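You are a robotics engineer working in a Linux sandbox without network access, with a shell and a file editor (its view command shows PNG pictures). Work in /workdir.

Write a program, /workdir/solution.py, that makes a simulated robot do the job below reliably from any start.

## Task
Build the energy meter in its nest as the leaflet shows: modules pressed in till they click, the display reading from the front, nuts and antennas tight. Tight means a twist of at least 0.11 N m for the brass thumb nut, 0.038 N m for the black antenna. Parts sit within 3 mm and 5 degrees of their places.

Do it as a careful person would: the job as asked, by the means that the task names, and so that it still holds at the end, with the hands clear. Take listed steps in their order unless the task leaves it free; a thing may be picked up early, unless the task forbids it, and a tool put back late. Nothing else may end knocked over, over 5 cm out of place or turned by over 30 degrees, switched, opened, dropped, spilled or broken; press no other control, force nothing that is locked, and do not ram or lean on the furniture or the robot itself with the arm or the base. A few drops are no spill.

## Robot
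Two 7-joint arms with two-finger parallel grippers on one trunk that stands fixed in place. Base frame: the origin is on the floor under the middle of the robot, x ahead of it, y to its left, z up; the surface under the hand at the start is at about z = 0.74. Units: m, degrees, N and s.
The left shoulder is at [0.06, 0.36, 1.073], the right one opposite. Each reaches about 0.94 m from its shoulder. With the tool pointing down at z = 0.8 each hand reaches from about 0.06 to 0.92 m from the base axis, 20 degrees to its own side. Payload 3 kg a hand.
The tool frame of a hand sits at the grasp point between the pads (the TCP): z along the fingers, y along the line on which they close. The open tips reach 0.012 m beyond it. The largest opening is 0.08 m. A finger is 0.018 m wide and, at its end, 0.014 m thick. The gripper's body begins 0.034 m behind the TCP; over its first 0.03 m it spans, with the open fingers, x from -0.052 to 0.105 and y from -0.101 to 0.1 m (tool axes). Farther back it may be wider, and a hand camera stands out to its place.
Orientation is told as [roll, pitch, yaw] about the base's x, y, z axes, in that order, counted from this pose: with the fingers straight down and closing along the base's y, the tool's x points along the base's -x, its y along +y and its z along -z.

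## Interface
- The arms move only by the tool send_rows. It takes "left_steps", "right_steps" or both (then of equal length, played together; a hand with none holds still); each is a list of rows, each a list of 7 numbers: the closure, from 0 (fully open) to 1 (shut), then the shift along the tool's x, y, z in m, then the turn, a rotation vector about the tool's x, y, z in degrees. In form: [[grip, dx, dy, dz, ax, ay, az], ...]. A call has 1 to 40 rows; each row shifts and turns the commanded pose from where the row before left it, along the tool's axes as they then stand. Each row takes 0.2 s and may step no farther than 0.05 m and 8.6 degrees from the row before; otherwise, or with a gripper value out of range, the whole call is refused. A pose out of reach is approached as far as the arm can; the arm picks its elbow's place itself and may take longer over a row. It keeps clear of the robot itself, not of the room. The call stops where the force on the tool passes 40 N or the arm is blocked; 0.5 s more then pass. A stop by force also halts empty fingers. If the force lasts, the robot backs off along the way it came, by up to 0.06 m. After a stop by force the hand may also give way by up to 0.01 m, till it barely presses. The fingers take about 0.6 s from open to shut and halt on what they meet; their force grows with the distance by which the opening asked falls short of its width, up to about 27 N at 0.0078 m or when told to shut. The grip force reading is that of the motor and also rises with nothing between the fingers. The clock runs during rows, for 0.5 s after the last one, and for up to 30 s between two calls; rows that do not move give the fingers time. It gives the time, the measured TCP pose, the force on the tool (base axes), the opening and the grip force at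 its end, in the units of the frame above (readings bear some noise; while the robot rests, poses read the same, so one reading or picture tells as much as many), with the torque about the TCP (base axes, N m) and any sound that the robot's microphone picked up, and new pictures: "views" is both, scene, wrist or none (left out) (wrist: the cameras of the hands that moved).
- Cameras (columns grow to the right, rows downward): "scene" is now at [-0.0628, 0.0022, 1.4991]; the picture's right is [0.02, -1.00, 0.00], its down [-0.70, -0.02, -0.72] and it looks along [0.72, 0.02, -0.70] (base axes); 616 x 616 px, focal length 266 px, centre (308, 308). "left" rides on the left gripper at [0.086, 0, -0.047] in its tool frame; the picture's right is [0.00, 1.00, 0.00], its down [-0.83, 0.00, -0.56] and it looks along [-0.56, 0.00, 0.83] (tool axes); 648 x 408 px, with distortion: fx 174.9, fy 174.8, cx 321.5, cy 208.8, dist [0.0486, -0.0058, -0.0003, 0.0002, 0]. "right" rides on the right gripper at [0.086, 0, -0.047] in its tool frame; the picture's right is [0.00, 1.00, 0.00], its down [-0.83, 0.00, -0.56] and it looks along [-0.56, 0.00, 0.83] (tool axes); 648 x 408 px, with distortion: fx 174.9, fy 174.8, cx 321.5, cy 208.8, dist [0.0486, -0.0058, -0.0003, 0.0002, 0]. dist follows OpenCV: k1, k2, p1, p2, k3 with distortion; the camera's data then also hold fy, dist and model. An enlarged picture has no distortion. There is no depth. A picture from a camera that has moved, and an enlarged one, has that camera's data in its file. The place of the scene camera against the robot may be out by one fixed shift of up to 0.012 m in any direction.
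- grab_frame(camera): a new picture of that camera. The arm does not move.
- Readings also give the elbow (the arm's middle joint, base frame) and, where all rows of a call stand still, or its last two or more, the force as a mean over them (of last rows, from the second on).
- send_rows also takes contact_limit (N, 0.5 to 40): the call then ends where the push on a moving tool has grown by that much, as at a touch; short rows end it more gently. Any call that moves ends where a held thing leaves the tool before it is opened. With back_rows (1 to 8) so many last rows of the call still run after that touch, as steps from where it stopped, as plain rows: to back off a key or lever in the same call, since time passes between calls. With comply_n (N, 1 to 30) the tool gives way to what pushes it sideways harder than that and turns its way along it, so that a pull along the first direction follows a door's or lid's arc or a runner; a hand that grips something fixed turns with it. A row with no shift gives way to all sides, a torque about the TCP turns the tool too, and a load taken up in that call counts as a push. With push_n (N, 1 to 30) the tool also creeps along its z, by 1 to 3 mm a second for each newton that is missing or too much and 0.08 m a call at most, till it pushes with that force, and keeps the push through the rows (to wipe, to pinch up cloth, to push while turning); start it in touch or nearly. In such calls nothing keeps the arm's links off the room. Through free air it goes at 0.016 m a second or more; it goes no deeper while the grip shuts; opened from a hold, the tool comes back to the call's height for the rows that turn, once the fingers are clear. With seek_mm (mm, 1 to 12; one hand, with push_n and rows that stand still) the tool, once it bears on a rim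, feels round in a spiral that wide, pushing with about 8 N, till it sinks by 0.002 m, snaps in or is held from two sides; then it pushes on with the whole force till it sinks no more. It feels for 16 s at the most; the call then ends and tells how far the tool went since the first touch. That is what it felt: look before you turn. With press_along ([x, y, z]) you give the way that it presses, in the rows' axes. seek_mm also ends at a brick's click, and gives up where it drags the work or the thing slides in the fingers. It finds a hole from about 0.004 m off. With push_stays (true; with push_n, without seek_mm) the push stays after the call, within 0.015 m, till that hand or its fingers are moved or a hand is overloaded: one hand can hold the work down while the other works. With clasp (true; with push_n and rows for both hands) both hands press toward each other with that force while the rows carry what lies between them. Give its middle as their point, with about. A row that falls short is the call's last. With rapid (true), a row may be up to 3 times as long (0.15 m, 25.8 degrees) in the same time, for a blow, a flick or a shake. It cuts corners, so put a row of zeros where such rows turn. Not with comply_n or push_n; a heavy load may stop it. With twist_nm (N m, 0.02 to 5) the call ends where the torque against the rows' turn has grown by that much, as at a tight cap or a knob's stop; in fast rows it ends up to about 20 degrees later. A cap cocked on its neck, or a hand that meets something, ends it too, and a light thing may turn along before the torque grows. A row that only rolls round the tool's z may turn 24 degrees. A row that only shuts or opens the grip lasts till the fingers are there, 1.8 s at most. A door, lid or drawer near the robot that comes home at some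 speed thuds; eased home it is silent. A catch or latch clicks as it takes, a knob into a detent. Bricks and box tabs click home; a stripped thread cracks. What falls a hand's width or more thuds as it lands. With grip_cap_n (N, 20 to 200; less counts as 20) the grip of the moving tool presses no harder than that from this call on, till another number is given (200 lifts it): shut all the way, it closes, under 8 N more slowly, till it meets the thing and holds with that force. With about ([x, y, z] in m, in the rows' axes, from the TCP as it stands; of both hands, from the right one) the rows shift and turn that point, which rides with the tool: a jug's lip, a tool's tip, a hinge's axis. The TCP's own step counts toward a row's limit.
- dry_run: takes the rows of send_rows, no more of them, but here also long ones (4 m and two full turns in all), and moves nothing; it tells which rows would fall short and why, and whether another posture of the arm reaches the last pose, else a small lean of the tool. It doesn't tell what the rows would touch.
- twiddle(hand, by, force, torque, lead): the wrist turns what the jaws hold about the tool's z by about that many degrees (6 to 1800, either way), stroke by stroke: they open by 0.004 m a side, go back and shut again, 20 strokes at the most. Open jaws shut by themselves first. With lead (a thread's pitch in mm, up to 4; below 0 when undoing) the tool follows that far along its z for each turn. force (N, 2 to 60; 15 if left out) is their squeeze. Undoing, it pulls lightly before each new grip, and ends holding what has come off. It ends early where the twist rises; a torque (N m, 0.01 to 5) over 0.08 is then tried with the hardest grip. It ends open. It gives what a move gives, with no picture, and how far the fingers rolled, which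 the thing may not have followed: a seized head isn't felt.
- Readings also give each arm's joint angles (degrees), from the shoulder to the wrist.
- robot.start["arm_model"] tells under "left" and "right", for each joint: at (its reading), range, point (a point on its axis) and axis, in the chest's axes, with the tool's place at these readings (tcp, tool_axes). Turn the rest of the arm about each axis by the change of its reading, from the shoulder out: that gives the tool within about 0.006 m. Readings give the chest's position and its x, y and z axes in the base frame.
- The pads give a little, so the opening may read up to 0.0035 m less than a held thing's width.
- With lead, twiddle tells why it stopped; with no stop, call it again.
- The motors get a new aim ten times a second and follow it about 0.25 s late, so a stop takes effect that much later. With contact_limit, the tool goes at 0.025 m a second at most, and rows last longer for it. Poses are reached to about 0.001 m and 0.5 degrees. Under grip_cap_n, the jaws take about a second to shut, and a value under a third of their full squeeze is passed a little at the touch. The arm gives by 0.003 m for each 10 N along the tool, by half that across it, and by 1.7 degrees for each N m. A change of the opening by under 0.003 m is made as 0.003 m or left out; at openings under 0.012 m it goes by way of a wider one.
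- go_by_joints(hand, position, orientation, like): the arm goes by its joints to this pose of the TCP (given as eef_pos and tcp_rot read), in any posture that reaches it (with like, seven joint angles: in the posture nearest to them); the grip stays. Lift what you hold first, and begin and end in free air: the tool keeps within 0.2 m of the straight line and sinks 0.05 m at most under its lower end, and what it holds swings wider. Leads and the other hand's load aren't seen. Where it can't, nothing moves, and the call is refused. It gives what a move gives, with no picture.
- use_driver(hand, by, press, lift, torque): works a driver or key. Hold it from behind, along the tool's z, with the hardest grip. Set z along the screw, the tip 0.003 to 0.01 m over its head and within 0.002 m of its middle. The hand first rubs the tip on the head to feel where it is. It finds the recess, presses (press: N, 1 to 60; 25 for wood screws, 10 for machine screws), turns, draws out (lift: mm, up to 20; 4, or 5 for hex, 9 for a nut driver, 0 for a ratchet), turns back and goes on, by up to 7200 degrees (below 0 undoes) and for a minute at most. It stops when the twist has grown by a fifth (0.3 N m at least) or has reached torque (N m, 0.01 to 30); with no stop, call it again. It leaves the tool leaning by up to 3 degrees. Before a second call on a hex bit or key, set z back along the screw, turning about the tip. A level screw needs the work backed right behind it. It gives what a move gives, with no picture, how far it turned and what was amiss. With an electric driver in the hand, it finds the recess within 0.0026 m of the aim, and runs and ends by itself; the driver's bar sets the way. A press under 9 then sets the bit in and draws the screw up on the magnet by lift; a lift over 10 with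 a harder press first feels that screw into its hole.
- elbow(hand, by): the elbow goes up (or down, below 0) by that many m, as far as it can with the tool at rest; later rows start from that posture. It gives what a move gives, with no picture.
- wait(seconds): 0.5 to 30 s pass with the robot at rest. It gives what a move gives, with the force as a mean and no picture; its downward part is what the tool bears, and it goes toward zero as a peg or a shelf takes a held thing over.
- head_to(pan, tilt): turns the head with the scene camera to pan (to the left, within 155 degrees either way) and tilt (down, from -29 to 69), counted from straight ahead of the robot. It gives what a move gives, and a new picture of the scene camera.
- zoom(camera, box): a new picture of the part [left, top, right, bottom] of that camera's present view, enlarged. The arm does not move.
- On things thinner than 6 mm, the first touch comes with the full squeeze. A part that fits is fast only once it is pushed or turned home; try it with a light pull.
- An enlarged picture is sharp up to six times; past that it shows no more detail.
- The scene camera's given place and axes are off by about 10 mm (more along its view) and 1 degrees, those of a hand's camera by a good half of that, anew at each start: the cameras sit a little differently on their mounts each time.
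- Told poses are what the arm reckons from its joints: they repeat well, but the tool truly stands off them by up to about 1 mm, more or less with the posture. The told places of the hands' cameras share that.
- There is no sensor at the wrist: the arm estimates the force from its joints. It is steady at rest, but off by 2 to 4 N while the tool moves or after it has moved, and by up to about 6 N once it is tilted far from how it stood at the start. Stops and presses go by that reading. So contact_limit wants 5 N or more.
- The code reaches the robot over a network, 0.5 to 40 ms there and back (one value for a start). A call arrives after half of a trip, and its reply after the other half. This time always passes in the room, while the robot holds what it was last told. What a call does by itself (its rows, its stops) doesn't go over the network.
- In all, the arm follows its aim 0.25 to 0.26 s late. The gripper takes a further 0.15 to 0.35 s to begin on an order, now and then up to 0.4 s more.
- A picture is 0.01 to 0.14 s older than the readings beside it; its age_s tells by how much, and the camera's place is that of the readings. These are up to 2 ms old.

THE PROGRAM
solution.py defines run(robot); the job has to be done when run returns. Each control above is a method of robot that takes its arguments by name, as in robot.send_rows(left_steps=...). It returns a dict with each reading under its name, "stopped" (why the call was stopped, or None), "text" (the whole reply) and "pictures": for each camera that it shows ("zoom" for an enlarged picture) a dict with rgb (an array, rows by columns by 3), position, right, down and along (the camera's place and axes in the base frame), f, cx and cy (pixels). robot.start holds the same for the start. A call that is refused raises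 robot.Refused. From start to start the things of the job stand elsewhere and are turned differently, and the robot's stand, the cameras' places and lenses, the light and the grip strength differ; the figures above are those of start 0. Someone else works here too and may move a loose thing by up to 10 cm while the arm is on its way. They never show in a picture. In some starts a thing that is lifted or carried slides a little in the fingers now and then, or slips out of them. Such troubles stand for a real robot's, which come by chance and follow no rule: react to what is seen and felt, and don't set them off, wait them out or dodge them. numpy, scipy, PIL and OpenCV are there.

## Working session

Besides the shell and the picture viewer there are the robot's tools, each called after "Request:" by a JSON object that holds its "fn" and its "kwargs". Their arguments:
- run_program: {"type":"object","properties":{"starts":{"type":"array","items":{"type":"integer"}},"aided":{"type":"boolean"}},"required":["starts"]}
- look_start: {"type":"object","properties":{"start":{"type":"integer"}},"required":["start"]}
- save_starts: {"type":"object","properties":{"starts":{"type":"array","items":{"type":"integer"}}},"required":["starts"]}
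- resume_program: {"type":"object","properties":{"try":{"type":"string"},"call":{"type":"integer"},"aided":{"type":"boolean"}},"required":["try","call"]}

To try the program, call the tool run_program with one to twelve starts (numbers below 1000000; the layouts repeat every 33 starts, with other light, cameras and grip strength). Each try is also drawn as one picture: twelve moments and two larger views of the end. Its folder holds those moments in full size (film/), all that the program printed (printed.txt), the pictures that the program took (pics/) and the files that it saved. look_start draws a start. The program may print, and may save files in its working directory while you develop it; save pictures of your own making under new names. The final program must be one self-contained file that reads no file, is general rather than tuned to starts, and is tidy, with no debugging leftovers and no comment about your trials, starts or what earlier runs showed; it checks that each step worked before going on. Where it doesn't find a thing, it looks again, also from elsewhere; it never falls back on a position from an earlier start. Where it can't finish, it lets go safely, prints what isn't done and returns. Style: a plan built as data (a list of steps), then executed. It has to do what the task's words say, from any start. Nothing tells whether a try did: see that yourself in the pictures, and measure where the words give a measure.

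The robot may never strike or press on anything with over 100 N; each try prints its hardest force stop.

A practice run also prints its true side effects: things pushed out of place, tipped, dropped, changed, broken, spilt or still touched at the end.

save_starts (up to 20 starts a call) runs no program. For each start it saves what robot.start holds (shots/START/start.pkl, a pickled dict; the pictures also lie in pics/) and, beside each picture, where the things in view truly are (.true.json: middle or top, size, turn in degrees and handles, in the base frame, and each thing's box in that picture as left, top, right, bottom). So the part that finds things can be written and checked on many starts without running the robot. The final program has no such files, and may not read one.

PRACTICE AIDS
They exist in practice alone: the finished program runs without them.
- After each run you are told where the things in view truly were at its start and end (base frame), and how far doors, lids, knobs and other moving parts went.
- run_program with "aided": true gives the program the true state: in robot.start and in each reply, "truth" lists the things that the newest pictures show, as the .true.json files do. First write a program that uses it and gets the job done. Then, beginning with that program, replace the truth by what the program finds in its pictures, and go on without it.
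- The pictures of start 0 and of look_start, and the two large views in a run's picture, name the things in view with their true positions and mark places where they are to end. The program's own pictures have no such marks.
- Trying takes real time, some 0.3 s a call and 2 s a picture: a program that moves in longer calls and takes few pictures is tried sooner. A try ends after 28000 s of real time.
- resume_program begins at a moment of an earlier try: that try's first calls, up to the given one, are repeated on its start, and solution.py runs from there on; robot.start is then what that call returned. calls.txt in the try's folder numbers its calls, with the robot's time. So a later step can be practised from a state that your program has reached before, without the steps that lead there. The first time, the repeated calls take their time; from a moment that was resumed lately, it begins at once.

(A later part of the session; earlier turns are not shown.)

```bash
cd /workdir/dev; cat src/50_finding.py src/60_planning.py
```

```text
# ---------------------------------------------------------------- finding things in pictures

def seen_edges(edges):
    """The edges of a shape as fit_pose asks for them."""
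    return lambda view, pose: edges(apply(inv(pose), view.eye))


def resting(kind, attitude, floor):
    """The pose of a part that is turned so and touches the floor under its origin."""
    pose = attitude.copy()
    pose[:3, 3] = floor - UP * (kind.hull @ attitude[2, :3]).min()
    return pose


def squared(kind, pose):
    """The pose of a lying round part, spun about its axis so that its y is level; any other pose as it is."""
    if not kind.round or abs(pose[2, 2]) > 0.95:
        return pose
    return pose @ turn("z", np.degrees(np.arctan2(pose[2, 1], pose[2, 0])))


class Matcher:
    """Slides a part's outline and colours over a picture, up to reach mm from a place."""

    def __init__(self, kind, view, centre, reach, grain=None):
        self.kind, self.grain = kind, grain or max(0.6, kind.radius / 36)
        self.step = np.degrees(2.5 * self.grain / kind.radius)
        self.patch = view.aimed_at(centre, reach + 1.3 * kind.radius + 6, self.grain)
        self.slack = int(reach / self.grain)
        self.hsv = cv2.cvtColor(self.patch.rgb, cv2.COLOR_RGB2HSV)
        self.tints = [test(self.hsv) for test, _ in kind.colours]

    @cached_property
    def windows(self):
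        layers = np.concatenate([self.patch.edge_maps, self.tints], dtype=np.float32)
        return np.lib.stride_tricks.sliding_window_view(layers, 2 * (2 * self.slack + 1,), (1, 2))

    def gather(self, layer, pixels):
        column, row = np.clip(np.rint(pixels).astype(int) - self.slack, 0, self.windows.shape[1] - 1).T
        return self.windows[layer, row, column].mean(0)

    def scores(self, pose):
        """How well the picture shows a part that lies so, for each shift of it by whole pixels."""
        pixels, normals = edge_normals(self.patch, placed(pose, self.kind.edges(apply(inv(pose), self.patch.eye))))
        tint = [self.gather(DIRECTIONS + i, self.patch.pixels(apply(pose, points))) for i, (_, points) in enumerate(self.kind.colours)]
        return self.gather(direction_bins(normals), pixels) * (0.15 + 0.85 * tint[0]) * (0.5 + 0.5 * sum(tint) / len(tint))

    def match(self, pose):
        """The best place for a part that is turned so and lies that high."""
        patch, score = self.patch, self.scores(pose)
        row, column = np.unravel_index(score.argmax(), score.shape)
        found = pose.copy()
        found[:3, 3] = patch.at_height(patch.pixels(pose[:3, 3]) + [column - self.slack, row - self.slack], pose[2, 3])
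        return Fit(found, float(score.max()))

    def level(self, floor):
        """The best match for each way in which the part can rest on a level floor."""
        kind, out = self.kind, []
        for rest in kind.rests:
            period = 1 if kind.round and rest[2, 2] > 0.9 else 360 if kind.round or kind.flat else 180
            poses = [resting(kind, turn("z", yaw) @ rest, floor) for yaw in np.arange(0, period, 1.5 * self.step)]
            for pose in poses:
                pose[:3, 3] = self.patch.at_height(self.patch.centre, pose[2, 3])
            out.append(best(map(self.match, poses)))
        return out

    def tilted(self, fit):
        """Improve a match by tipping and lifting the part."""
        steps = np.array(list(itertools.product((0,), (0,), *4 * [(-1, 0, 1)]))) * [0, 0, 0.06 * self.kind.radius, 1.5, 1.5, 1]
        for size in (1, 1, 0.5):
            fit = best(self.match(nudged(fit.pose, size * step * np.repeat([1, self.step], 3))) for step in steps)
        return fit


def best(fits):
    return max(fits, key=lambda fit: fit.share)


def mosaic(views):
    """One picture made of several that a camera took from one place."""
    f = max(view.f for view in views)
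    flat = np.vstack([(np.array([(0, 0), view.rgb.shape[1::-1]]) - view.centre) / view.f for view in views])
    width, height = (np.ptp(flat, axis=0) * f).astype(int)
    out = View(np.zeros((height, width, 3), np.float32), views[0].pose, f, -flat.min(0) * f)
    for view in views:
        scale = f / view.f
        warp = np.c_[scale * np.eye(2), out.centre - scale * view.centre]
        cv2.warpAffine(view.rgb, warp, (width, height), out.rgb, cv2.INTER_LINEAR, cv2.BORDER_TRANSPARENT)
    return out


def blobs(view, ground):
    """Places where the picture differs from what lies round about, the plainest first."""
    middle = view.at_height(np.array(view.rgb.shape[1::-1]) / 2, ground.tops[0])
    shrink = min(0.8 / view.scale(middle), 1.0)
    small = cv2.resize(np.clip(view.tones * 14, 0, 255).astype(np.uint8), None, fx=shrink, fy=shrink, interpolation=cv2.INTER_AREA)
    odd = cv2.GaussianBlur(np.linalg.norm(small.astype(np.float32) - cv2.medianBlur(small, 41), axis=2), (0, 0), 3)
    rows, columns = np.nonzero((odd == ndimage.maximum_filter(odd, 9)) & (odd > 5))
    order = np.argsort(-odd[rows, columns])
    return ground.places(view, (np.c_[columns, rows][order] + 0.5) / shrink)


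def detect(kind, view, ground, places, known):
    """The parts of a kind that the picture shows near the places, the likeliest first; known is a solid of other things."""
    found, tried = [], np.empty((0, 3))
    reach = 1.1 * kind.radius + 2 if kind is not ANTENNA else 25
    for place in places[~hidden(places, view.eye, known)]:
        if within(ground.bench @ OPEN_TABLE, place) and np.all(np.linalg.norm(tried - place, axis=1) > 0.5 * reach):
            tried = np.vstack([tried, place])
            matcher = Matcher(kind, view, place, reach)
            if all(tint.sum() * matcher.grain ** 2 > area for tint, area in zip(matcher.tints, (0.3 * kind.radius ** 2, 12))):
                fit = best(matcher.level(ground.under(place)))
                if fit.share > 0.2:
                    middle = fit.pose[:3, 3]
                    found.append(best(Matcher(kind, view, middle, 0.2 * kind.radius + 3).level(ground.under(middle))))
    out = []
    for fit in sorted(found, key=lambda fit: -fit.share):
        if kind.flat and not out:
            fit = Matcher(kind, view, fit.pose[:3, 3], 20).tilted(fit)
            fit.pose = ground.surfaced(kind, fit.pose, view.eye)
        beyond = fit.pose[:3, 3] + 40 * unit(fit.pose[:3, 3] - view.eye)
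        if not any(hidden(beyond[None], view.eye, other.pose @ kind.solid)[0] for other in out):
            out += [fit] * (not hidden(raised(fit.pose, 15 * kind.flat)[None, :3, 3], view.eye, known)[0])
    return out


def locate(kind, view, ground, place, reach):
    """The pose of a loose part that rests within reach mm of a place in a close picture."""
    def fitted(pose):
        pose = fit_pose([view], seen_edges(kind.edges), pose, spread, matcher.grain * np.array([2.5, 1.5, 1])).pose
        fit = fit_pose([view], seen_edges(kind.edges), pose, spread, (0.7, 0.5, 0.4))
        return Fit(fit.pose, fit.share * matcher.match(fit.pose).share)

    place = best(Matcher(kind, view, place, reach).level(ground.under(place))).pose[:3, 3]
    matcher, spread = Matcher(kind, view, place, 0.2 * kind.radius + 3), [9, 9, 0.6, 0.05, 0.05, 9]
    if kind.flat:
        return locate_board(kind, view, matcher, ground.under(place))
    starts = [fit.pose for fit in matcher.level(ground.under(place))]
    return best(map(fitted, starts + [pose @ turn("x", 90) for pose in starts if kind is TRANSFORMER and abs(pose[2, 0]) > 0.9]))


def attitudes(kind, step):
    """Turns that are about step degrees apart and cover all the ways in which a part can stand, lie or lean."""
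    count = int(41253 / step ** 2)
    axes = [turn("z", 137.508 * i) @ turn("y", np.degrees(np.arccos(1 - (2 * i + 1) / count))) for i in range(count)]
    return [axis @ turn("z", a) for axis in axes for a in np.arange(0, 1 if kind.round else 180, step)]


def sweep(kind, views, place, reach, grain, step):
    """For each attitude of a part, the place within reach at which the pictures together show it best; the likeliest first."""
    matchers = [Matcher(kind, view, place, 1.3 * reach, grain) for view in views]
    points, cells, fits = place + spots(*3 * [np.arange(-reach, reach, grain)]), [], []
    for matcher in matchers:
        columns, rows = np.rint(matcher.patch.pixels(points) - matcher.patch.centre).astype(int).T + matcher.slack
        cells.append(np.ravel_multi_index((rows, columns), 2 * [2 * matcher.slack + 1], mode="clip"))
    for attitude in attitudes(kind, step):
        score = sum(np.sqrt(matcher.scores(shift(*place) @ attitude)).take(some) for matcher, some in zip(matchers, cells))
        fits.append(Fit(shift(*points[score.argmax()]) @ attitude, score.max()))
    return [fit.pose for fit in sorted(fits, key=lambda fit: -fit.share)]


def triangulate(kind, views, pose):
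    """The pose of a small part that is somewhere near the one given, from pictures that were taken from different sides."""
    def fitted(start, spread=(9, 9, 9, 9, 9, 9)):
        fit = fit_pose(views, seen_edges(kind.edges), start, spread, (3, 2, 1.5, 1, 0.7, 0.5, 0.4), play=0.6)
        matches = [Matcher(kind, view, fit.pose[:3, 3], 2).match(fit.pose).share for view in views]
        return Fit(fit.pose, fit.share * np.prod(matches) ** (1 / len(views)))

    size = min(kind.radius, 22)
    place = sweep(kind, views, pose[:3, 3], 24, size / 8, 500 / max(kind.radius, 20))[0][:3, 3]
    anew = best(map(fitted, [pose, *sweep(kind, views, place, 0.5 * size, size / 14, 300 / max(kind.radius, 20))[:12]]))
    kept = fitted(pose, (2, 2, 0.2, 0.05, 0.05, 3))
    return anew if anew.share > 1.12 * kept.share else Fit(kept.pose, max(anew.share, kept.share))


def locate_board(kind, view, matcher, floor):
    """The pose of a board, which may lie on rails or lean on other things."""
    level = [matcher.level(floor + height * UP)[0] for height in (0, 6, 12, 18)]
    poses = [fit.pose for fit in level + [matcher.tilted(fit) for fit in level[::2]]]
    poses = [fit_pose([view], seen_edges(kind.edges), pose, [9, 9, 9, 8, 8, 9], reaches).pose
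             for pose in poses for reaches in ((7, 4, 2.5, 1.5, 1, 0.7), (3, 2, 1.5, 1, 0.7))]
    return refine(kind, view, max(poses, key=lambda pose: agreement(kind, view, pose)))


def likeliest(view, edges, pose, reach, step, yaws=0):
    """The pose shifted along its x and y by up to reach, and turned by the yaws; those that suit the picture best come first."""
    edges = edges(apply(inv(pose), view.eye))
    edges, shifts = edges[view.shows(apply(pose, edges[:, :3]))], np.arange(-reach, reach + 0.1, step)
    poses = [pose @ shift(x, y, 0) @ turn("z", yaw) for x, y, yaw in spots(shifts, shifts, yaws)]
    support = edge_support(view, edges, poses, max(0.8 * step * view.scale(pose[:3, 3]), 1.5))
    return [poses[i] for i in np.argsort(-support)]


def refine(kind, view, pose):
    """The pose of a part, improved by one more picture."""
    def fitted(start, spread):
        return fit_pose([view], seen_edges(kind.edges), pose, spread, (2, 1.5, 1, 0.7, 0.5)[not kind.flat:], start=start).pose

    if kind.flat:
        starts = [pose, *likeliest(view, kind.edges, pose, 9.6, 1.2, np.arange(-3, 4))[:4]]
        return best(Fit(found, agreement(kind, view, found)) for found in (fitted(start, [5, 5, 2, 1.5, 1.5, 3]) for start in starts))
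    tilt = 0.05 if np.abs(pose[2, :3]).max() > np.cos(np.radians(0.5)) else 2
    seen = Matcher(kind, view, pose[:3, 3], 4).match(pose)
    return Fit(fitted(seen.pose, [2, 2, 1, tilt, tilt, 3]), seen.share)


def agreement(kind, view, pose):
    """How much better than by chance the picture shows the edges of a board that lies so."""
    edges = placed(pose, kind.edges(apply(inv(pose), view.eye)))
    pixels, normals = edge_normals(view, edges[view.shows(edges[:, :3])])
    columns, rows = np.rint(pixels).astype(int).T
    return 1.6 * (view.edge_maps[direction_bins(normals), rows, columns].sum() / max(len(rows), 0.4 * len(edges)) - 0.5)


def held_pose(kind, view, pose):
    """The pose of a part in the fingers: about the one given, unless it has slid down or swung about their closing line."""
    def slid(x, z, pitch, yaw=0):
        return view.tool @ shift(x, 0, z + 7) @ turn("y", pitch) @ turn("z", yaw) @ shift(0, 0, -7) @ inv(view.tool)

    def fitted(x, z, pitch, yaw=0):
        fit = fit_pose([view], seen_edges(kind.edges), slid(0, z, pitch) @ pose, spread, (1.5, 1, 0.6, 0.4),
                       view.tool, slid(x, z, pitch, yaw) @ pose)
        distance, turned = apart(fit.pose, pose)
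        return Fit(fit.pose, fit.share - 0.04 * min(distance + turned / 2, 4))

    edges = placed(pose, kind.edges(apply(inv(pose), view.eye)))
    edges = edges[view.shows(edges[:, :3])]
    spread = [1, 0.5, 1, 1, 1, 1] if kind.flat else [0.6, 0.3, 1, 0.3, 0.7, 0.3]
    pitches = np.arange(-40, 41) * np.degrees(1 / kind.radius)
    slides = spots(np.arange(-4, 4.1) if kind.flat else 0, np.arange(-3, 8, 0.7), pitches[np.abs(pitches) < 21])
    support = edge_support(view, edges, [slid(*slide) for slide in slides], max(0.4 * view.scale(pose[:3, 3]), 1.5))
    slides = [(0, 0, 0), (-1.5, 0, 0), (1.5, 0, 0), *slides[np.argsort(-support)[:4]]]
    return best(fitted(*slide, yaw) for slide in slides for yaw in ((0, -1, 1) if kind.flat else (0,)))


def mark_evidence(kind, view, pose):
    """How strongly what the picture shows of a part's top speaks for, or against, its lying so."""
    top = pose @ shift(0, 0, kind.hull[:, 2].max())
    if kind.round:
        points = apply(top, spots(*2 * [np.arange(-0.9, 1, 0.3)], 0)[:, None, None] + kind.mark[:, None, None] * arc((0, 0, 0), 1, 24)[:, :3])
    else:
        height, width = np.array(kind.mark.shape) + 20
        x, y = np.meshgrid(np.arange(width) - width / 2, height / 2 - np.arange(height))
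        points = apply(top, np.stack([x, y, 0 * x], -1) * MARK_GRAIN)
    facing = unit(view.eye - top[:3, 3]) @ top[:3, 2] * view.shows(points.reshape(-1, 3)[::61]).mean() ** 2
    if facing < 0.25:
        return 0.0
    face = sample(view.tones, view.pixels(points)).mean(-1)
    if kind.round:
        score = min(2 * np.log(0.1 * kind.hull[:, 0].max() / (np.percentile(np.ptp(face, axis=1), 85, axis=1).min() + 0.01)), 2)
    else:
        face = cv2.GaussianBlur(face, (0, 0), 1)
        ink = cv2.GaussianBlur(np.abs(face - ndimage.median_filter(face, footprint=np.indices((33, 33)).sum(0) % 5 == 0)), (0, 0), 2)
        score = (cv2.matchTemplate(ink, kind.mark, cv2.TM_CCOEFF_NORMED).max() - 0.28) / 0.08
    return (facing - 0.25) * max(score, -1.5)


# ---------------------------------------------------------------- planning grasps and moves

ROOM = 3.2  # between an open finger and the part that it is about to take
UTMOST = 1.25  # the strain beyond which a pose is not even tried


@dataclass
class Grasps:
    """Ways to hold a kind of part: the tool's poses in its frame, their widths and costs, and which suit fitting it."""
    poses: np.ndarray
    widths: np.ndarray
    costs: np.ndarray
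    straight: np.ndarray


def turning_anchors(half, tool):
    """Where a leaning tool may take a block of these half sizes and stay off the floor, before and after a quarter turn."""
    ups = np.sign(-tool[:3, 2]) * [1, 0, 1]
    finger, hand = (-(corners(tool @ solid) * ups).min(0) for solid in (FINGER, HAND))
    return [ups * np.maximum(np.maximum(finger + 0.9 + room, hand + 2 + 2 * room) - half, 0) for room in (0.5, 0.95, 2)]


@cache
def grasps_for(kind):
    rows = [(top @ shift(0, 0, -bite) @ turn("y", lean) @ DOWN @ half_turn @ shift(0, 0, -TIP), width, 0.1 * rank + abs(lean) / 40, not lean)
            for rank, (top, width, bite) in enumerate(kind.grips) for half_turn in HALF_TURNS
            for lean in (kind.leans if kind.flat and bite > 6 else (0,))]
    for frame in [] if kind.flat else [np.eye(4), turn("x", 90)] + [turn("z", 90)] * (not kind.round):
        half = np.abs(apply(inv(frame), kind.hull)).max(0)
        line_contact = kind.round and frame[2, 2] > 0.5
        face = spots(np.arange(-1, 1.1) if line_contact else np.arange(0.5 - half[0], half[0]), 0, np.arange(0.5 - half[2], half[2]))
        anchors = spots((-6, -3, 0, 3, 6), 0, np.arange(-3, 4) * max(3.0, half[2] / 3.5))
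        for side, lean in itertools.product((0, 90, 180, 270) if half[1] < 25 else (), (0, 12, -12, 24, -24, 35, -35, 37, -37)):
            tool = turn("y", side + lean) @ DOWN @ shift(0, 0, -7)
            for anchor in [*anchors] * (abs(lean) < 36) + turning_anchors(half, tool) * (abs(lean) > 30):
                pose = shift(*anchor) @ tool
                x, _, z = apply(inv(pose), face).T
                hold = np.sum((np.abs(x) < PAD_HALF - 0.5) & (z > PAD_TOP) & (z < TIP - 1)) / (33 if line_contact else 140)
                if hold > 0.36 and z.min() > -28 and anchor @ pose[:3, 2] < 1:
                    cost = 0.1 + 0.8 * max(1 - hold, 0) + 0.02 * abs(x.mean()) + 0.3 * (kind.round and not line_contact)
                    rows += [(half_turn @ frame @ pose if frame[2, 2] > 0.5 else frame @ half_turn @ pose, 2 * half[1], cost, False)
                             for half_turn in HALF_TURNS]
    return Grasps(*map(np.array, zip(*rows)))


def hand_costs(arms, tools, gaps, obstacles):
    """What it costs each arm to have its tool at each pose with the fingers that far open; infinite where it can't."""
    costs = np.full((len(arms), len(tools)), np.inf)
    usable = np.flatnonzero((tools[:, 2, 2] < -np.cos(np.radians(57))) & (np.abs(tools[:, 2, 1]) < 0.56))
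    strain = np.array([arm.strain(tools[usable]) for arm in arms])
    usable, strain = usable[strain.min(0) < UTMOST], strain[:, strain.min(0) < UTMOST]
    room = np.zeros(len(usable))
    for gap in np.unique(gaps[usable]):
        some = gaps[usable] == gap
        room[some] = clearance(tools[usable[some], None] @ fingers(gap), obstacles) - 0.9
    clear = room > -0.8
    room[clear] = np.minimum(room[clear], (clearance(tools[usable[clear], None] @ HAND, obstacles) - 2) / 2)
    cost = 0.5 * strain ** 2 + 0.5 * np.exp(-np.abs(room) / 1.5) + 0.5 * (1 + tools[usable, 2, 2]) + tools[usable, 2, 1] ** 2
    cost += (2 + 8 * (strain - 1)) * (strain > 1) + (2 - 3 * room) * (room < 0) + 0.6 * np.array([[arm.blind] for arm in arms])
    costs[:, usable] = np.where((strain < UTMOST) & (room > -0.8), cost, np.inf)
    return costs


@dataclass
class Move:
    """A part is taken by an arm whose tool stands at grasp in the part's frame, and brought to the goal.

    In a rough move it is not known how exactly the part sits in the fingers. A move is begun if the part sits
    on its thread already; lifting it would lift the whole meter.
    """
    arm: Arm
    grasp: np.ndarray
    width: float
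    goal: np.ndarray
    last: bool
    cost: float
    rough: bool = False
    begun: bool = False


def plan_move(arms, kind, pose, target, fitting, stages, obstacles):
    """The first move of the cheapest way to bring a part to its target; on the way it may be set down at stages.

    For fitting, the last move must hold the part straight from above, by an arm whose camera works.
    """
    grasps = grasps_for(kind)

    def costs(poses, only=slice(None)):
        tools = np.array(poses)[:, None] @ grasps.poses[only]
        gaps = np.broadcast_to(grasps.widths[only] + 2 * ROOM, tools.shape[:2]).ravel()
        out = np.full((len(poses), len(arms), len(grasps.poses)), np.inf)
        out[..., only] = hand_costs(arms, tools.reshape(-1, 4, 4), gaps, obstacles).reshape(len(arms), len(poses), -1).swapaxes(0, 1)
        return out

    def cheapest(start_costs, goals, goal_costs, last):
        total = start_costs.min(0) + grasps.costs + goal_costs.min(0) + 1
        a, g = np.unravel_index(total.argmin(), total.shape)
        variant = inv(pose) @ starts[start_costs[:, a, g].argmin()]
        goal = goals[goal_costs[:, a, g].argmin()] @ inv(variant)
        return Move(arms[a], variant @ grasps.poses[g], grasps.widths[g], goal, last, total[a, g], arms[a].blind)

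    starts, targets = [squared(kind, pose) @ alike for alike in kind.alike], [target @ alike for alike in kind.alike]
    start_costs, target_costs = costs(starts), costs(targets, grasps.straight if fitting else slice(None))
    start_costs += 0.15 * np.array([arm.parked for arm in arms])[:, None]
    target_costs[:, [fitting and arm.blind for arm in arms]] = np.inf
    moves = [cheapest(start_costs, targets, target_costs, True)]
    for floor in stages if start_costs.min() < np.inf else ():
        if min(move.cost for move in moves) < (2.8 if len(moves) == 1 else 3 + len(moves) / 2):
            break
        faces = LEVEL if kind.flat else [face for face in FACES if not kind.round or abs(face[2, 1]) < 0.5]
        stops = [[resting(kind, turn("z", yaw) @ turn("y", tilt) @ face, floor) for face in faces for yaw in range(0, 360, 30)]
                 for tilt in kind.tilts]
        stop_costs, onward = np.array([costs(poses) + abs(tilt) / 25 for poses, tilt in zip(stops, kind.tilts)]), target_costs.min(0)
        for _ in range(3):
            rest = (stop_costs[0] + grasps.costs + onward).min(axis=(1, 2))[:, None, None] + 1
            onward = np.minimum(onward, (stop_costs + rest).min((0, 1)))
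        moves.append(cheapest(start_costs, np.concatenate(stops), np.concatenate(stop_costs + rest), False))
    return min(moves, key=lambda move: move.cost)


def plan_rough_move(arms, kind, pose, stages, obstacles):
    """A move for a part whose faces no hand gets at: it is taken anyhow, as if it were round, and brought to a stage."""
    hull = kind.hull @ pose[:3, :3].T
    radius, half = np.hypot(*hull.T[:2]).max(), hull[:, 2].max()
    grips = [(shift(z=half) @ turn("x", roll), 2 * radius, bite) for roll in (0, 8, -8, 16, -16) for bite in (8.5, 6.5)]
    proxy = Kind(kind.name, np.array([box(radius, radius, half)]), None, None, LEVEL, SPINS, grips, flat=True, leans=(*kind.leans, 34, -34, 40, -40))
    frame = shift(*pose[:3, 3])
    for floor in [] if kind.flat else stages:
        move = plan_move(arms, proxy, frame, resting(proxy, np.eye(4), floor), False, [], obstacles)
        if move.cost < np.inf:
            return replace(move, grasp=inv(pose) @ frame @ move.grasp, goal=move.goal @ inv(frame) @ pose, last=False, rough=True)
    return None


def plan_stroke(arm, grasp, solid, floor, strokes, obstacles):
    """The first of the strokes by which the foot of the held antenna can draw a solid along, and the tool's pose at its start."""
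    rod, foot = inv(grasp) @ ANTENNA.solid, apply(inv(grasp), (0, 0, -38))
    leans = [tool_pose(floor + 6 * UP, *angles) @ shift(*-foot) for angles in spots(range(-180, 180, 15), range(-50, 51, 10), range(-40, 41, 10))]
    for least, stroke in itertools.product((4, 1.5), strokes):
        tools = np.concatenate([shift(*-behind * unit(stroke)) @ leans for behind in range(14, 42, 3)])
        tools = tools[arm.strain(tools) < 1.05]
        gaps = clearance(tools[:, None] @ rod, solid)
        tools = tools[(gaps > 2) & (gaps < 6)]
        room = np.min([clearance(shift(*share * stroke) @ tools[:, None] @ np.concatenate([HAND, fingers(12), rod]), obstacles[2:])
                       for share in (0, 0.5, 1)], axis=0)
        if room.max(initial=0) > least:
            return stroke, tools[np.argmin(arm.strain(tools) ** 2 + 2 * tools[:, 2, 2] + 9 * np.exp(-room / 4))]
    raise Trouble("the antenna does not get behind the part")


def routes(arm, goal, solid, obstacles, lowest):
    """Low ways up, across and down to the goal on which the hand with this solid keeps well clear; the easy ones come first."""
    start, hard = arm.aim, []
    inward = unit((arm.shoulder - (start + goal)[:3, 3] / 2) * [1, 1, 0])
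    for pull in (0, 50, 110, 180, -70):
        for height in np.arange(max(min(start[2, 3], goal[2, 3]), lowest), 1150, 15):
            way = [raised(pose, max(height - pose[2, 3], 0)) for pose in (start, goal)]
            if pull:
                poses = arm.between(*way, 20)
                way.insert(1, shift(*pull * inward) @ poses[(len(poses) - 1) // 2])
            poses = np.array([way[0], *(pose for a, b in itertools.pairwise(way) for pose in arm.between(a, b, 20))])
            if clearance(poses[:, None] @ solid, obstacles).min() > 14:
                strain = arm.strain(poses)
                way = [b for a, b in itertools.pairwise([start, *way, goal]) if max(apart(a, b)) > 0.1] or [goal]
                if strain.max() < max(0.85, strain[0] + 0.05, strain[-1] + 0.05):
                    yield way
                else:
                    hard.append((strain.max(), way))
                break
    yield from (way for _, way in sorted(hard, key=lambda entry: entry[0]))


def viewpoint(arms, point, distance, yaw, slant, obstacles, earlier):
    """An arm and a pose from which its camera sees the point: with about that yaw and slant, and unlike the earlier views."""
    options = spots(np.arange(-180, 180, 20), (0, -15, -30, 15), (5, 20, 35))
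    tools = np.array([tool_pose((0, 0, 0), yaw + swing, pitch) for swing, pitch, _ in options])
    rays = tools[:, :3, 2] * np.cos(np.radians(options[:, 2:])) - tools[:, :3, 0] * np.sin(np.radians(options[:, 2:]))
    tools[:, :3, 3] = point - distance * rays - tools[:, :3, :3] @ CAMERA_AT
    solid = np.concatenate([HAND, fingers(30), fingers(FULL_GAP)])
    blocked = [hidden(point[None], point - distance * ray, obstacles)[0] for ray in rays]
    cost = np.abs(options[:, 0]) / 60 + np.abs(options[:, 1]) / 60 + np.abs(np.degrees(np.arccos(-rays[:, 2])) - slant) / 20
    cost += sum(np.maximum(50 - angle(rays, point - view.eye), 0) / 10 for view in earlier)
    cost = np.where(clearance(tools[:, None] @ solid, obstacles) > 15, cost + 3 * np.array(blocked), np.inf)
    strain = np.array([arm.strain(tools) for arm in arms])
    cost = np.where(strain < 0.9, cost + strain + 2 * np.arange(len(arms))[:, None], np.inf)
    a, i = np.unravel_index(cost.argmin(), cost.shape)
    if cost[a, i] < np.inf:
        return arms[a], tools[i]
    if distance > 350:
        raise Trouble("no hand's camera gets a view of the place")
    return viewpoint(arms, point, 1.25 * distance, yaw, slant, obstacles, earlier)
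```

```bash
cd /workdir/dev; cat src/40_parts.py src/45_bench.py src/15_solids.py; cat /workdir/runs/031_start3317/printed.txt /workdir/runs/031_start3324/printed.txt /workdir/runs/031_start3325/printed.txt | cut -c1-200
```

```text
# ---------------------------------------------------------------- the parts
# A board's frame lies in the middle of its top face with x toward the terminal or the antenna sockets.
# A small part's frame lies in its middle with z up; on the meter, its x runs along the boards.

@dataclass(eq=False)
class Kind:
    """What a part looks like, how it may lie, and where the fingers may take it.

    colours pairs a colour with points at which it shows. rests are the turns in which the part lies on a level
    surface, alike those that leave it as it is, guises those that only the mark on its top tells apart; the mark
    of a round part is a row of radii at which its top is plain. A grip from above is a frame on its top, the width
    there along that frame's y, and how far the finger tips reach below it; a deep grip on a flat part may have one of
    the leans. Let go at one of its tilts, the part rocks back onto its face.
    """
    name: str
    solid: np.ndarray
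    edges: object
    colours: list
    rests: list
    alike: list
    grips: list
    round: bool = False
    flat: bool = False
    mark: np.ndarray = None
    guises: list = field(default_factory=lambda: LEVEL)
    tilts: tuple = (0,)
    leans: tuple = (0, 12, -12, 24, -24)

    @cached_property
    def hull(self):
        return corners(self.solid)

    @cached_property
    def radius(self):
        return np.linalg.norm(self.hull, axis=1).max()


def colour(hue=(0, 360), saturation=(0, 1), value=(0, 9)):
    """The test for a colour in a picture that is balanced so that the bare table is a grey of about 0.6."""
    return lambda hsv: np.all((hsv >= [hue[0], saturation[0], value[0]]) & (hsv <= [hue[1], saturation[1], value[1]]), axis=-1)


GREEN = colour((95, 150), (0.45, 1), (0.08, 9))
PURPLE = colour((245, 300), (0.4, 1), (0.08, 9))
ORANGE = colour((15, 45), (0.5, 1), (0.25, 9))
BLUE = colour((198, 232), (0.64, 1), (0.12, 9))
BRASS = colour((28, 90), (0.35, 1), (0.1, 9))
BROWN = colour((10, 48), (0.2, 1), (0.06, 0.55))
BLACK = colour(value=(0, 0.2))
WHITE = colour(saturation=(0, 0.25), value=(0.18, 9))

LEVEL = [np.eye(4)]
HALF_TURNS = [turn("z", a) for a in (0, 180)]
FOUR_WAYS = [*HALF_TURNS, turn("x", 180), turn("y", 180)]
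FACES = [np.eye(4), turn("y", 90), turn("x", 90), turn("y", 180), turn("y", -90), turn("x", -90)]
MARK_GRAIN = 0.125
SPINS = [turn("z", a) for a in range(0, 360, 15)]
STUDS = [(-80, 21), (-80, -21), (50, 21), (50, -21)]
POSTS = [(78, 18), (78, -18)]


def board_edges(sockets, eye):
    out = [oblong((0, 0, 0), 90, 28, 16, 0.06)]
    out += [arc((*stud, 0), radius, 14) for stud in STUDS for radius in (5.3, 3.0)]
    for x, half_x, half_y in sockets:
        out += [walls((x, 0), (half_x + 2.2, half_y + 2.2), 0, 3.6, eye, count=5),
                walls((x, 0), (half_x + 0.5, half_y + 0.5), 0, 3.6, eye, inside=True, count=5)]
    return np.vstack(out)


def power_edges(eye):
    return np.vstack([board_edges([(-54, 11, 17), (-22, 7, 10), (2, 7, 10), (26, 7, 10)], eye),
                      block((73, 0, 7.5), (9, 20, 7.5), eye)])


def logic_edges(eye):
    return np.vstack([board_edges([(-48, 20, 13), (22, 15, 11)], eye), rim((-10, 0, 10.7), 6.3, eye, near=False),
                      *(flanks(post, 3.1, 4, 9, eye, 4) for post in POSTS)])


def cover_edges(eye):
    return np.vstack([oblong((0, 0, 0), 73, 28, 16, 0.06), oblong((-33, 0, 0), 18, 11), oblong((21.25, 10.65, 0), 30, 6.05),
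                      *(arc((x, y, 0), 3.1, 14) for x, y, _ in spots((-65, 65), (-21, 21), 0))])


def antenna_edges(eye):
    return np.vstack([flanks((0, 0), 5.9, -29, -15, eye, 5), flanks((0, 0), 5.3, -11, 33, eye, 12),
                      rim((0, 0, -38), 5.7, eye, near=True), rim((0, 0, -30.2), 5.9, eye, near=True),
                      rim((0, 0, 36), 4.6, eye, near=False, half=1.0)])


def nest_edges(eye):
    out = [oblong((0, 0, 0), 96, 33, 16)]
    for stud in STUDS:
        out += [flanks(stud, 2.5, 10, 43, eye), flanks(stud, 2.5, 48, 55, eye, 3), rim((*stud, 4.4), 5.3, eye, near=True, count=6),
                arc((*stud, 57), 1.4, 6)]
    return np.vstack(out)


def nut_edges(eye):
    return lathed([(9.3, -3.6, 6.5), (5.8, -6.7, -3.6)], [(8.55, 6.5), (2.8, 6.5), (8.55, -3.6), (5.6, -6.7), (3.4, -6.7)], eye)


def stencil(half, lines=(), frame=None):
    """The mark on a face of these half sizes: lines of text, each with its x and y range, or an embossed oblong."""
    ink = np.zeros(np.rint(2 * np.array(half[::-1]) / MARK_GRAIN).astype(int), np.float32)

    def pixel(x, y):
        return round((half[0] + x) / MARK_GRAIN), round((half[1] - y) / MARK_GRAIN)

    for text, x, y in lines:
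        sheet = cv2.putText(np.zeros((90, 500), np.uint8), text, (9, 60), cv2.FONT_HERSHEY_SIMPLEX, 2, 1, 7)
        left, top, width, height = cv2.boundingRect(sheet)
        (a, b), (c, d) = pixel(x[0], y[1]), pixel(x[1], y[0])
        ink[b:d, a:c] = cv2.resize(sheet[top:top + height, left:left + width].astype(np.float32), (c - a, d - b))
    if frame:
        a = np.radians(np.arange(5, 360, 10))
        ring = np.c_[np.cos(a), np.sin(a)]
        cv2.polylines(ink, [np.array([pixel(*p) for p in 1.6 * ring + np.sign(ring) * (np.array(frame) - 1.6)])], True, 1, 2)
    return cv2.GaussianBlur(ink, (0, 0), 2)


def module(name, half, colours, mark, face=None, outline=None, alike=LEVEL, guises=FOUR_WAYS):
    """A block that is pressed into a socket; face gives the half sizes of an oblong on its top."""
    def edges(eye):
        lines = [oblong((0, 0, half[2]), *face, 6, 0.2)] if face and eye[2] > half[2] + 0.15 * np.hypot(*eye[:2]) else []
        return np.vstack([outline(half, eye) if outline else block(np.zeros(3), half, eye), *lines])
    grips = [(shift(z=half[2]), 2 * half[1], bite) for bite in (8.5, 7, 5.5)]
    return Kind(name, np.array([box(*half)]), edges, colours, FACES if face else FACES[:3], alike, grips, mark=mark, guises=guises)


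def turned(name, radius, half, bites, edges, colours, rests=FACES[:2], **more):
    return Kind(name, np.array([box(radius, radius, half)]), edges, colours, rests, SPINS,
                [(shift(z=half), 2 * radius, bite) for bite in bites], round=True, **more)


def board(name, solid, edges, colours, grips):
    return Kind(name, np.array(solid), edges, colours, LEVEL, LEVEL, grips, flat=True)


BY_THE_EDGES = [(shift(x), 56, bite) for bite in (4.2, 2.8) for x in (-15, 5, -35, -52)]
BARE = spots((-70, -35, 0, 35, 60), (-24, 24), 0)
POWER = board("power board", [box(90, 28, (-1.6, 0)), box((-67.2, 35.2), 12.2, (0, 3.8)), box((-67.2, -40.8), 19.2, (0, 3.8)),
                              box((64, 82), 20, (0, 15))],
              power_edges, [(GREEN, BARE), (ORANGE, spots((67, 79), (-15, 0, 15), 15))],
              [*BY_THE_EDGES, *((shift(x, 0, 3.8), 24.4, 3) for x in (2, -22, 26)), (shift(73, 0, 15), 40, 10), (shift(-54, 0, 3.8), 38.4, 3),
               (shift(73, 0, 15) @ turn("z", 90), 18, 10)])
LOGIC = board("logic board", [box(90, 28, (-1.6, 0)), box((-70.2, 39.2), 15.2, (0, 3.8)), box((-16.3, -3.7), 6.3, (0, 10.7)),
                              box((73.5, 82.5), 22.5, (0, 9.5))],
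              logic_edges, [(PURPLE, BARE), (BRASS, spots(78, (-18, 18), (3, 6))), (BLACK, spots((-12, -8), (-3, 3), 8))],
              [*BY_THE_EDGES, (shift(-10, 0, 10.7), 12.6, 6.5), (shift(22, 0, 3.8), 26.4, 3), (shift(-48, 0, 3.8), 30.4, 3),
               *((shift(-10, 0, 10.7) @ turn("z", a), 12.6, 6) for a in (90, 45, -45))])
COVER = board("cover", [box(73, 28, (-18, 0))], cover_edges,
              [(WHITE, spots((-58, -12, 25, 58), (-22, 22), 0)), (colour((200, 240), (0.35, 1)), spots((-7, 49.5), (6, 10, 15), 0))],
              [(shift(x), 56, 7) for x in (0, 20, -20, 40, -40)])
SUPPLY = module("supply module", (11, 17, 8), [(BLACK, spots((-7, 0, 7), (-12, 12), (-4, 6)))],
                stencil((8.5, 5.5), [("Haldruk", (-7.4, 7.4), (0.1, 3.1)), ("5 V 3 W", (-7.4, 7.4), (-3.7, -0.8))]))
TRANSFORMER = module("transformer", (7, 10, 9.5), [(BLUE, spots((-5, 5), (-7, 0, 7), (-7, 0, 7)))], stencil((5.3, 8.3), frame=(4.5, 7.5)),
                     outline=bevelled, alike=HALF_TURNS, guises=[turn("x", a) for a in (0, 180, 90, 270)])
MARKED = {TRANSFORMER: module("transformer", (7, 10, 9.5), TRANSFORMER.colours, None, face=(4.5, 7.5), outline=bevelled)}
DISPLAY = module("display", (20, 13, 6.5), [(WHITE, spots((-18, 0, 18), (-11, 11), (-4, 6)))],
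                 stencil((15.5, 8.6), [("00000.0", (-14.4, 14.4), (-0.2, 5.6)), ("kWh", (3.7, 14.4), (-7.9, -4))]), face=(17, 9.9))
RADIO = module("radio module", (15, 11, 6.2), [(lambda hsv: BROWN(hsv) | WHITE(hsv), spots((-11, 0, 11), (-7, 7), (-4, 4))),
                                                (BROWN, spots((-12, 12), (-8, 8), -4))],
               stencil((9.5, 5), [("Ionbury", (-7.7, 7.7), (-0.1, 3.8)), ("RM-24", (-6.3, 6.3), (-3.9, -1))]), face=(12.5, 8.5))
SPACER = turned("spacer", 6, 12, (13, 10), lambda eye: tube(6, 2.9, 12, eye), [(WHITE, spots((-3, 3), (-3, 3), (-9, -4, 1)))],
                mark=np.arange(3.5, 5, 0.2), guises=[np.eye(4), turn("y", 180)])
NUT = turned("thumb nut", 9, 6.5, (9.5, 7.5), nut_edges, [(BRASS, spots((-5, 5), (-5, 5), (-3, 1, 5)))], [*FACES[:2], FACES[3]],
             mark=np.arange(3.6, 7.9, 0.2), guises=[np.eye(4), shift(z=3) @ turn("y", 180)], tilts=(0, 20, -20))
ANTENNA = turned("antenna", 5.9, 38, (18,), antenna_edges,
                 [(BLACK, spots((-2, 2), (-2, 2), (-20, -5, 10, 25))), (BRASS, spots((-3, 3), (-3, 3), -37))])
NEST = board("nest", [box(104, 41, (-9, 0)), *(shift(*stud, 0) @ box(2.5, 2.5, (0, 57)) for stud in STUDS)], nest_edges,
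             [(WHITE, spots((-60, -20, 20), (-15, 15), 0))], [])


# ---------------------------------------------------------------- the bench
# The bench's frame lies on the table under the middle of the nest, with x toward the leaflet and y to the left.

TABLE_HEIGHT = 740.0
MAT = box((-123, 135), 349, (0, 8))
MAT_COLOUR = np.array([0.27, 0.415, 0.58])
ON_MAT = spots(np.arange(-110, 121, 10), np.arange(-330, 331, 10), 8)
NEST_ON_BENCH = shift(0, 0, 17) @ turn("z", -90)
FIXTURES = np.array([
    box(600, 900, (-50, 0)), MAT,
    *(shift(-34, -160 - 48 * k, 8) @ box(2, 2, (0, 9)) for k in range(4)),  # pegs for the spacers
    *(shift(-85, -155 - 52 * k, 8) @ box(2, 2, (0, 6)) for k in range(4)),  # pegs for the nuts
    *(shift(x, y, 8) @ box(20, 4, (0, 9)) for x, y, _ in spots((5, 90), (190, 270), 0)),  # rails for the boards
    box((-147, 350), (-700, -389), (0, 81)), box((-110, 330), (-700, -420), (0, 145)),  # bin, and what is heaped in it
    box((-150, 320), (390, 700), (0, 70)), box((-900, 600), (690, 800), (0, 1200)),  # tray and wall
])
LEAFLET_ON_BENCH = shift(176, 0, 0)
LEAFLET = np.array([turn("y", 27) @ box((0, 90), 209, (0, 305)), box((3, 195), 209, (0, 5))])
TABLE_EDGE = -395
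OPEN_TABLE = np.array([box((TABLE_EDGE, 340), 389, 999), box((TABLE_EDGE, -148), 520, 999)])


def within(solid, point):
    return bool((np.abs(np.linalg.inv(solid) @ np.r_[point, 1])[..., :3].max(-1) <= 1).any())


def bench_edges(eye):
    nest = placed(NEST_ON_BENCH, nest_edges(apply(inv(NEST_ON_BENCH), eye)))
    return np.vstack([oblong((6, 0, 8), 129, 349, 40, 0.04), nest])


def leaflet_edges(_):
    """The sides and the foot of the leaflet, and the lines between its lowest panels."""
    uprights = [line((0, y, 6), (0, y, height), count) for y, height, count in ((208, 150, 24), (-208, 150, 24), (99, 99, 8), (-51, 99, 8))]
    return placed(turn("y", 27), np.vstack([*uprights, *(line((0, -208, z), (0, 208, z), count) for z, count in ((6, 24), (99, 12)))]))


class Ground:
    """What a loose part may lie on: the table, the mat, and the level solids on them."""

    def __init__(self, bench, *solids):
        boxes = np.concatenate([bench @ FIXTURES[:2], *solids])
        self.bench, self.into = bench, np.linalg.inv(boxes)[:, :2]
        self.tops = boxes[:, 2, 3] + np.abs(boxes[:, 2, 2])

    def heights(self, points):
        over = np.abs(self.into @ np.c_[points, np.ones(len(points))].T).max(1) <= 1
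        return np.where(over, self.tops[:, None], self.tops[0]).max(0)

    def under(self, point):
        return np.r_[point[:2], self.heights(point[None])]

    def settled(self, kind, pose):
        """The pose of a small part, made level if it nearly is, and then set on the ground if it nearly lies there."""
        up = max(np.vstack([axes := squared(kind, pose)[:3, :3].T, -axes]), key=lambda axis: axis[2])
        if kind.flat or angle(up, UP) > 4.5:
            return pose
        pose = nudged(pose, np.r_[0, 0, 0, unit(np.cross(up, UP)) * angle(up, UP)])
        sunk = self.under(pose[:3, 3])[2] - apply(squared(kind, pose), kind.hull)[:, 2].min()
        return raised(pose, sunk) if -2 < sunk < 3.5 else pose

    def surfaced(self, kind, pose, eye):
        """The pose of a part, drawn toward the eye till it is no longer sunk into the ground."""
        hull, toward = apply(pose, kind.hull), eye - pose[:3, 3]
        return shift(*toward / toward[2] * max((self.heights(hull) - hull[:, 2]).max(), 0)) @ pose

    def plain(self, point):
        """Whether there is nothing but the table, or nothing but the mat, round a point."""
        heights = self.heights(point + 12 * spots((-1, 0, 1), (-1, 0, 1), 0))
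        return np.ptp(heights) == 0 and heights[0] <= self.tops[1]

    def places(self, view, pixels):
        """Where small things lie that the picture shows at these pixels."""
        out = view.at_height(pixels, self.tops[0] + 8)
        for level in np.unique(self.tops):
            points = view.at_height(pixels, level + 8)
            out = np.where(self.heights(points)[:, None] >= level, points, out)
        return out


# ---------------------------------------------------------------- solids
# A box is a 4 x 4 matrix that maps the cube from -1 to 1 onto it; a solid is an array of boxes.

FAR = 30.0


def box(x, y, z):
    """A box from its three ranges; a single number stands for as much to either side."""
    low, high = np.array([r if np.ndim(r) else (-r, r) for r in (x, y, z)], float).T
    return shift(*(low + high) / 2) @ np.diag([*(high - low) / 2, 1])


def corners(solid):
    cube = np.array(list(itertools.product((-1, 1), (-1, 1), (-1, 1), (1,))))
    return (np.reshape(solid, (-1, 4, 4)) @ cube.T).transpose(0, 2, 1).reshape(-1, 4)[:, :3]


def clearance(solids, obstacles):
    """For each of the solids, how far it stays from the obstacles at least; zero or less where they meet."""
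    if len(solids) > 1000:
        return np.concatenate([clearance(some, obstacles) for some in np.array_split(solids, 2)])
    reach, extent = np.abs(solids[..., :3, :3]).sum(-1), np.abs(obstacles[:, :3, :3]).sum(-1)
    low, high = (solids[..., :3, 3] - reach).min((0, 1), initial=np.inf), (solids[..., :3, 3] + reach).max((0, 1), initial=-np.inf)
    near = np.all((obstacles[:, :3, 3] + extent > low - FAR) & (obstacles[:, :3, 3] - extent < high + FAR), axis=1)
    obstacles, extent = obstacles[near], extent[near]
    loose = (np.abs(solids[:, :, None, :3, 3] - obstacles[:, :3, 3]) - reach[:, :, None] - extent).max(-1)
    i, j, k = np.nonzero(loose < FAR)
    a, b = solids[i, j, :3], obstacles[k, :3]
    u, v = unit(a[..., :3].transpose(0, 2, 1)), unit(b[..., :3].transpose(0, 2, 1))
    axes = np.concatenate([u, v, unit(np.cross(u[:, :, None], v[:, None]).reshape(-1, 9, 3))], 1)
    gaps = np.abs(axes @ (a - b)[..., 3:])[..., 0] - np.abs(axes @ a[..., :3]).sum(-1) - np.abs(axes @ b[..., :3]).sum(-1)
    out = np.full(len(solids), FAR)
    np.minimum.at(out, i, gaps.max(1, initial=-FAR))
    return out


def free_room(places, obstacles):
    """How much room there is round each of some places on the table, up to five times FAR."""
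    return sum(np.maximum(clearance(np.array([[shift(*place) @ box(half, half, (2, 40))] for place in places]), obstacles), 0)
               for half in FAR * np.arange(5) + 0.1)


def hidden(points, eye, solid):
    """Which of the points the solid hides from the eye."""
    into = np.linalg.inv(solid)[:, :3]
    start = (into @ np.r_[eye, 1])[:, :, None]
    way = into[..., :3] @ (points - eye).T + 1e-9
    a, b = (-1 - start) / way, (1 - start) / way
    enter, leave = np.minimum(a, b).max(1), np.maximum(a, b).min(1)
    return ((enter < leave) & (enter < 1 - 1 / np.linalg.norm(points - eye, axis=1)) & (leave > 0)).any(0)


press transformer: the right arm was stopped: stopped in row 35 (right hand): the held thing left the tool; the commanded pose is now the measured one
press transformer: the transformer does not click
press transformer: the transformer does not click
press transformer: no hand gets at the transformer where it was
press transformer: the right arm was stopped: stopped in row 15 (right hand): the force on the tool passed its limit at 40 N (the readings are from after the stop); the commanded pose is now the measu
press transformer: the transformer has been moved
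press transformer: the transformer has been moved
press transformer: no hand gets at the transformer where it was
press transformer: no hand gets at the transformer where it was
press transformer: no hand gets at the transformer where it was
press transformer: no hand gets at the transformer where it was
press transformer: no hand gets at the transformer where it was
press transformer: no hand gets at the transformer where it was
press transformer: no hand gets at the transformer where it was
Not done: press transformer, lay spacer, lay spacer, lay spacer, lay spacer, lay logic board, press display, press radio module, lay cover, screw thumb nut, screw thumb nut, screw thumb nut, screw thu
press transformer: the fingers do not get down to the transformer
press transformer: no hand gets at the transformer where it was
press transformer: no hand gets at the transformer where it was
press transformer: no hand gets at the transformer where it was
press transformer: no hand gets at the transformer where it was
press transformer: no hand gets at the transformer where it was
press transformer: no hand gets at the transformer where it was
press transformer: no hand gets at the transformer where it was
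press transformer: no hand gets at the transformer where it was
press transformer: no hand gets at the transformer where it was
press transformer: no hand gets at the transformer where it was
press transformer: no hand gets at the transformer where it was
press transformer: the antenna sits askew in the fingers
press transformer: no hand gets at the transformer where it was
press transformer: no hand gets at the transformer where it was
Not done: press transformer, lay spacer, lay spacer, lay spacer, lay spacer, lay logic board, press display, press radio module, lay cover, screw thumb nut, screw thumb nut, screw thumb nut, screw thu
lay spacer: the antenna does not get behind the part
lay spacer: no hand gets at the spacer where it was
lay logic board: the logic board does not come to lie right
lay logic board: the logic board does not come to lie right
lay logic board: the logic board does not come to lie right
lay logic board: the logic board does not come to lie right
lay logic board: the logic board does not come to lie right
lay logic board: the logic board does not come to lie right
lay logic board: the logic board does not come to lie right
lay logic board: the logic board does not come to lie right
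lay logic board: the logic board does not come to lie right
lay logic board: the logic board does not come to lie right
lay logic board: the logic board does not come to lie right
lay logic board: the logic board does not come to lie right
lay logic board: the logic board does not come to lie right
lay logic board: the logic board does not come to lie right
Not done: lay logic board, press display, press radio module, lay cover, screw thumb nut, screw thumb nut, screw thumb nut, screw thumb nut, screw antenna, screw antenna
```

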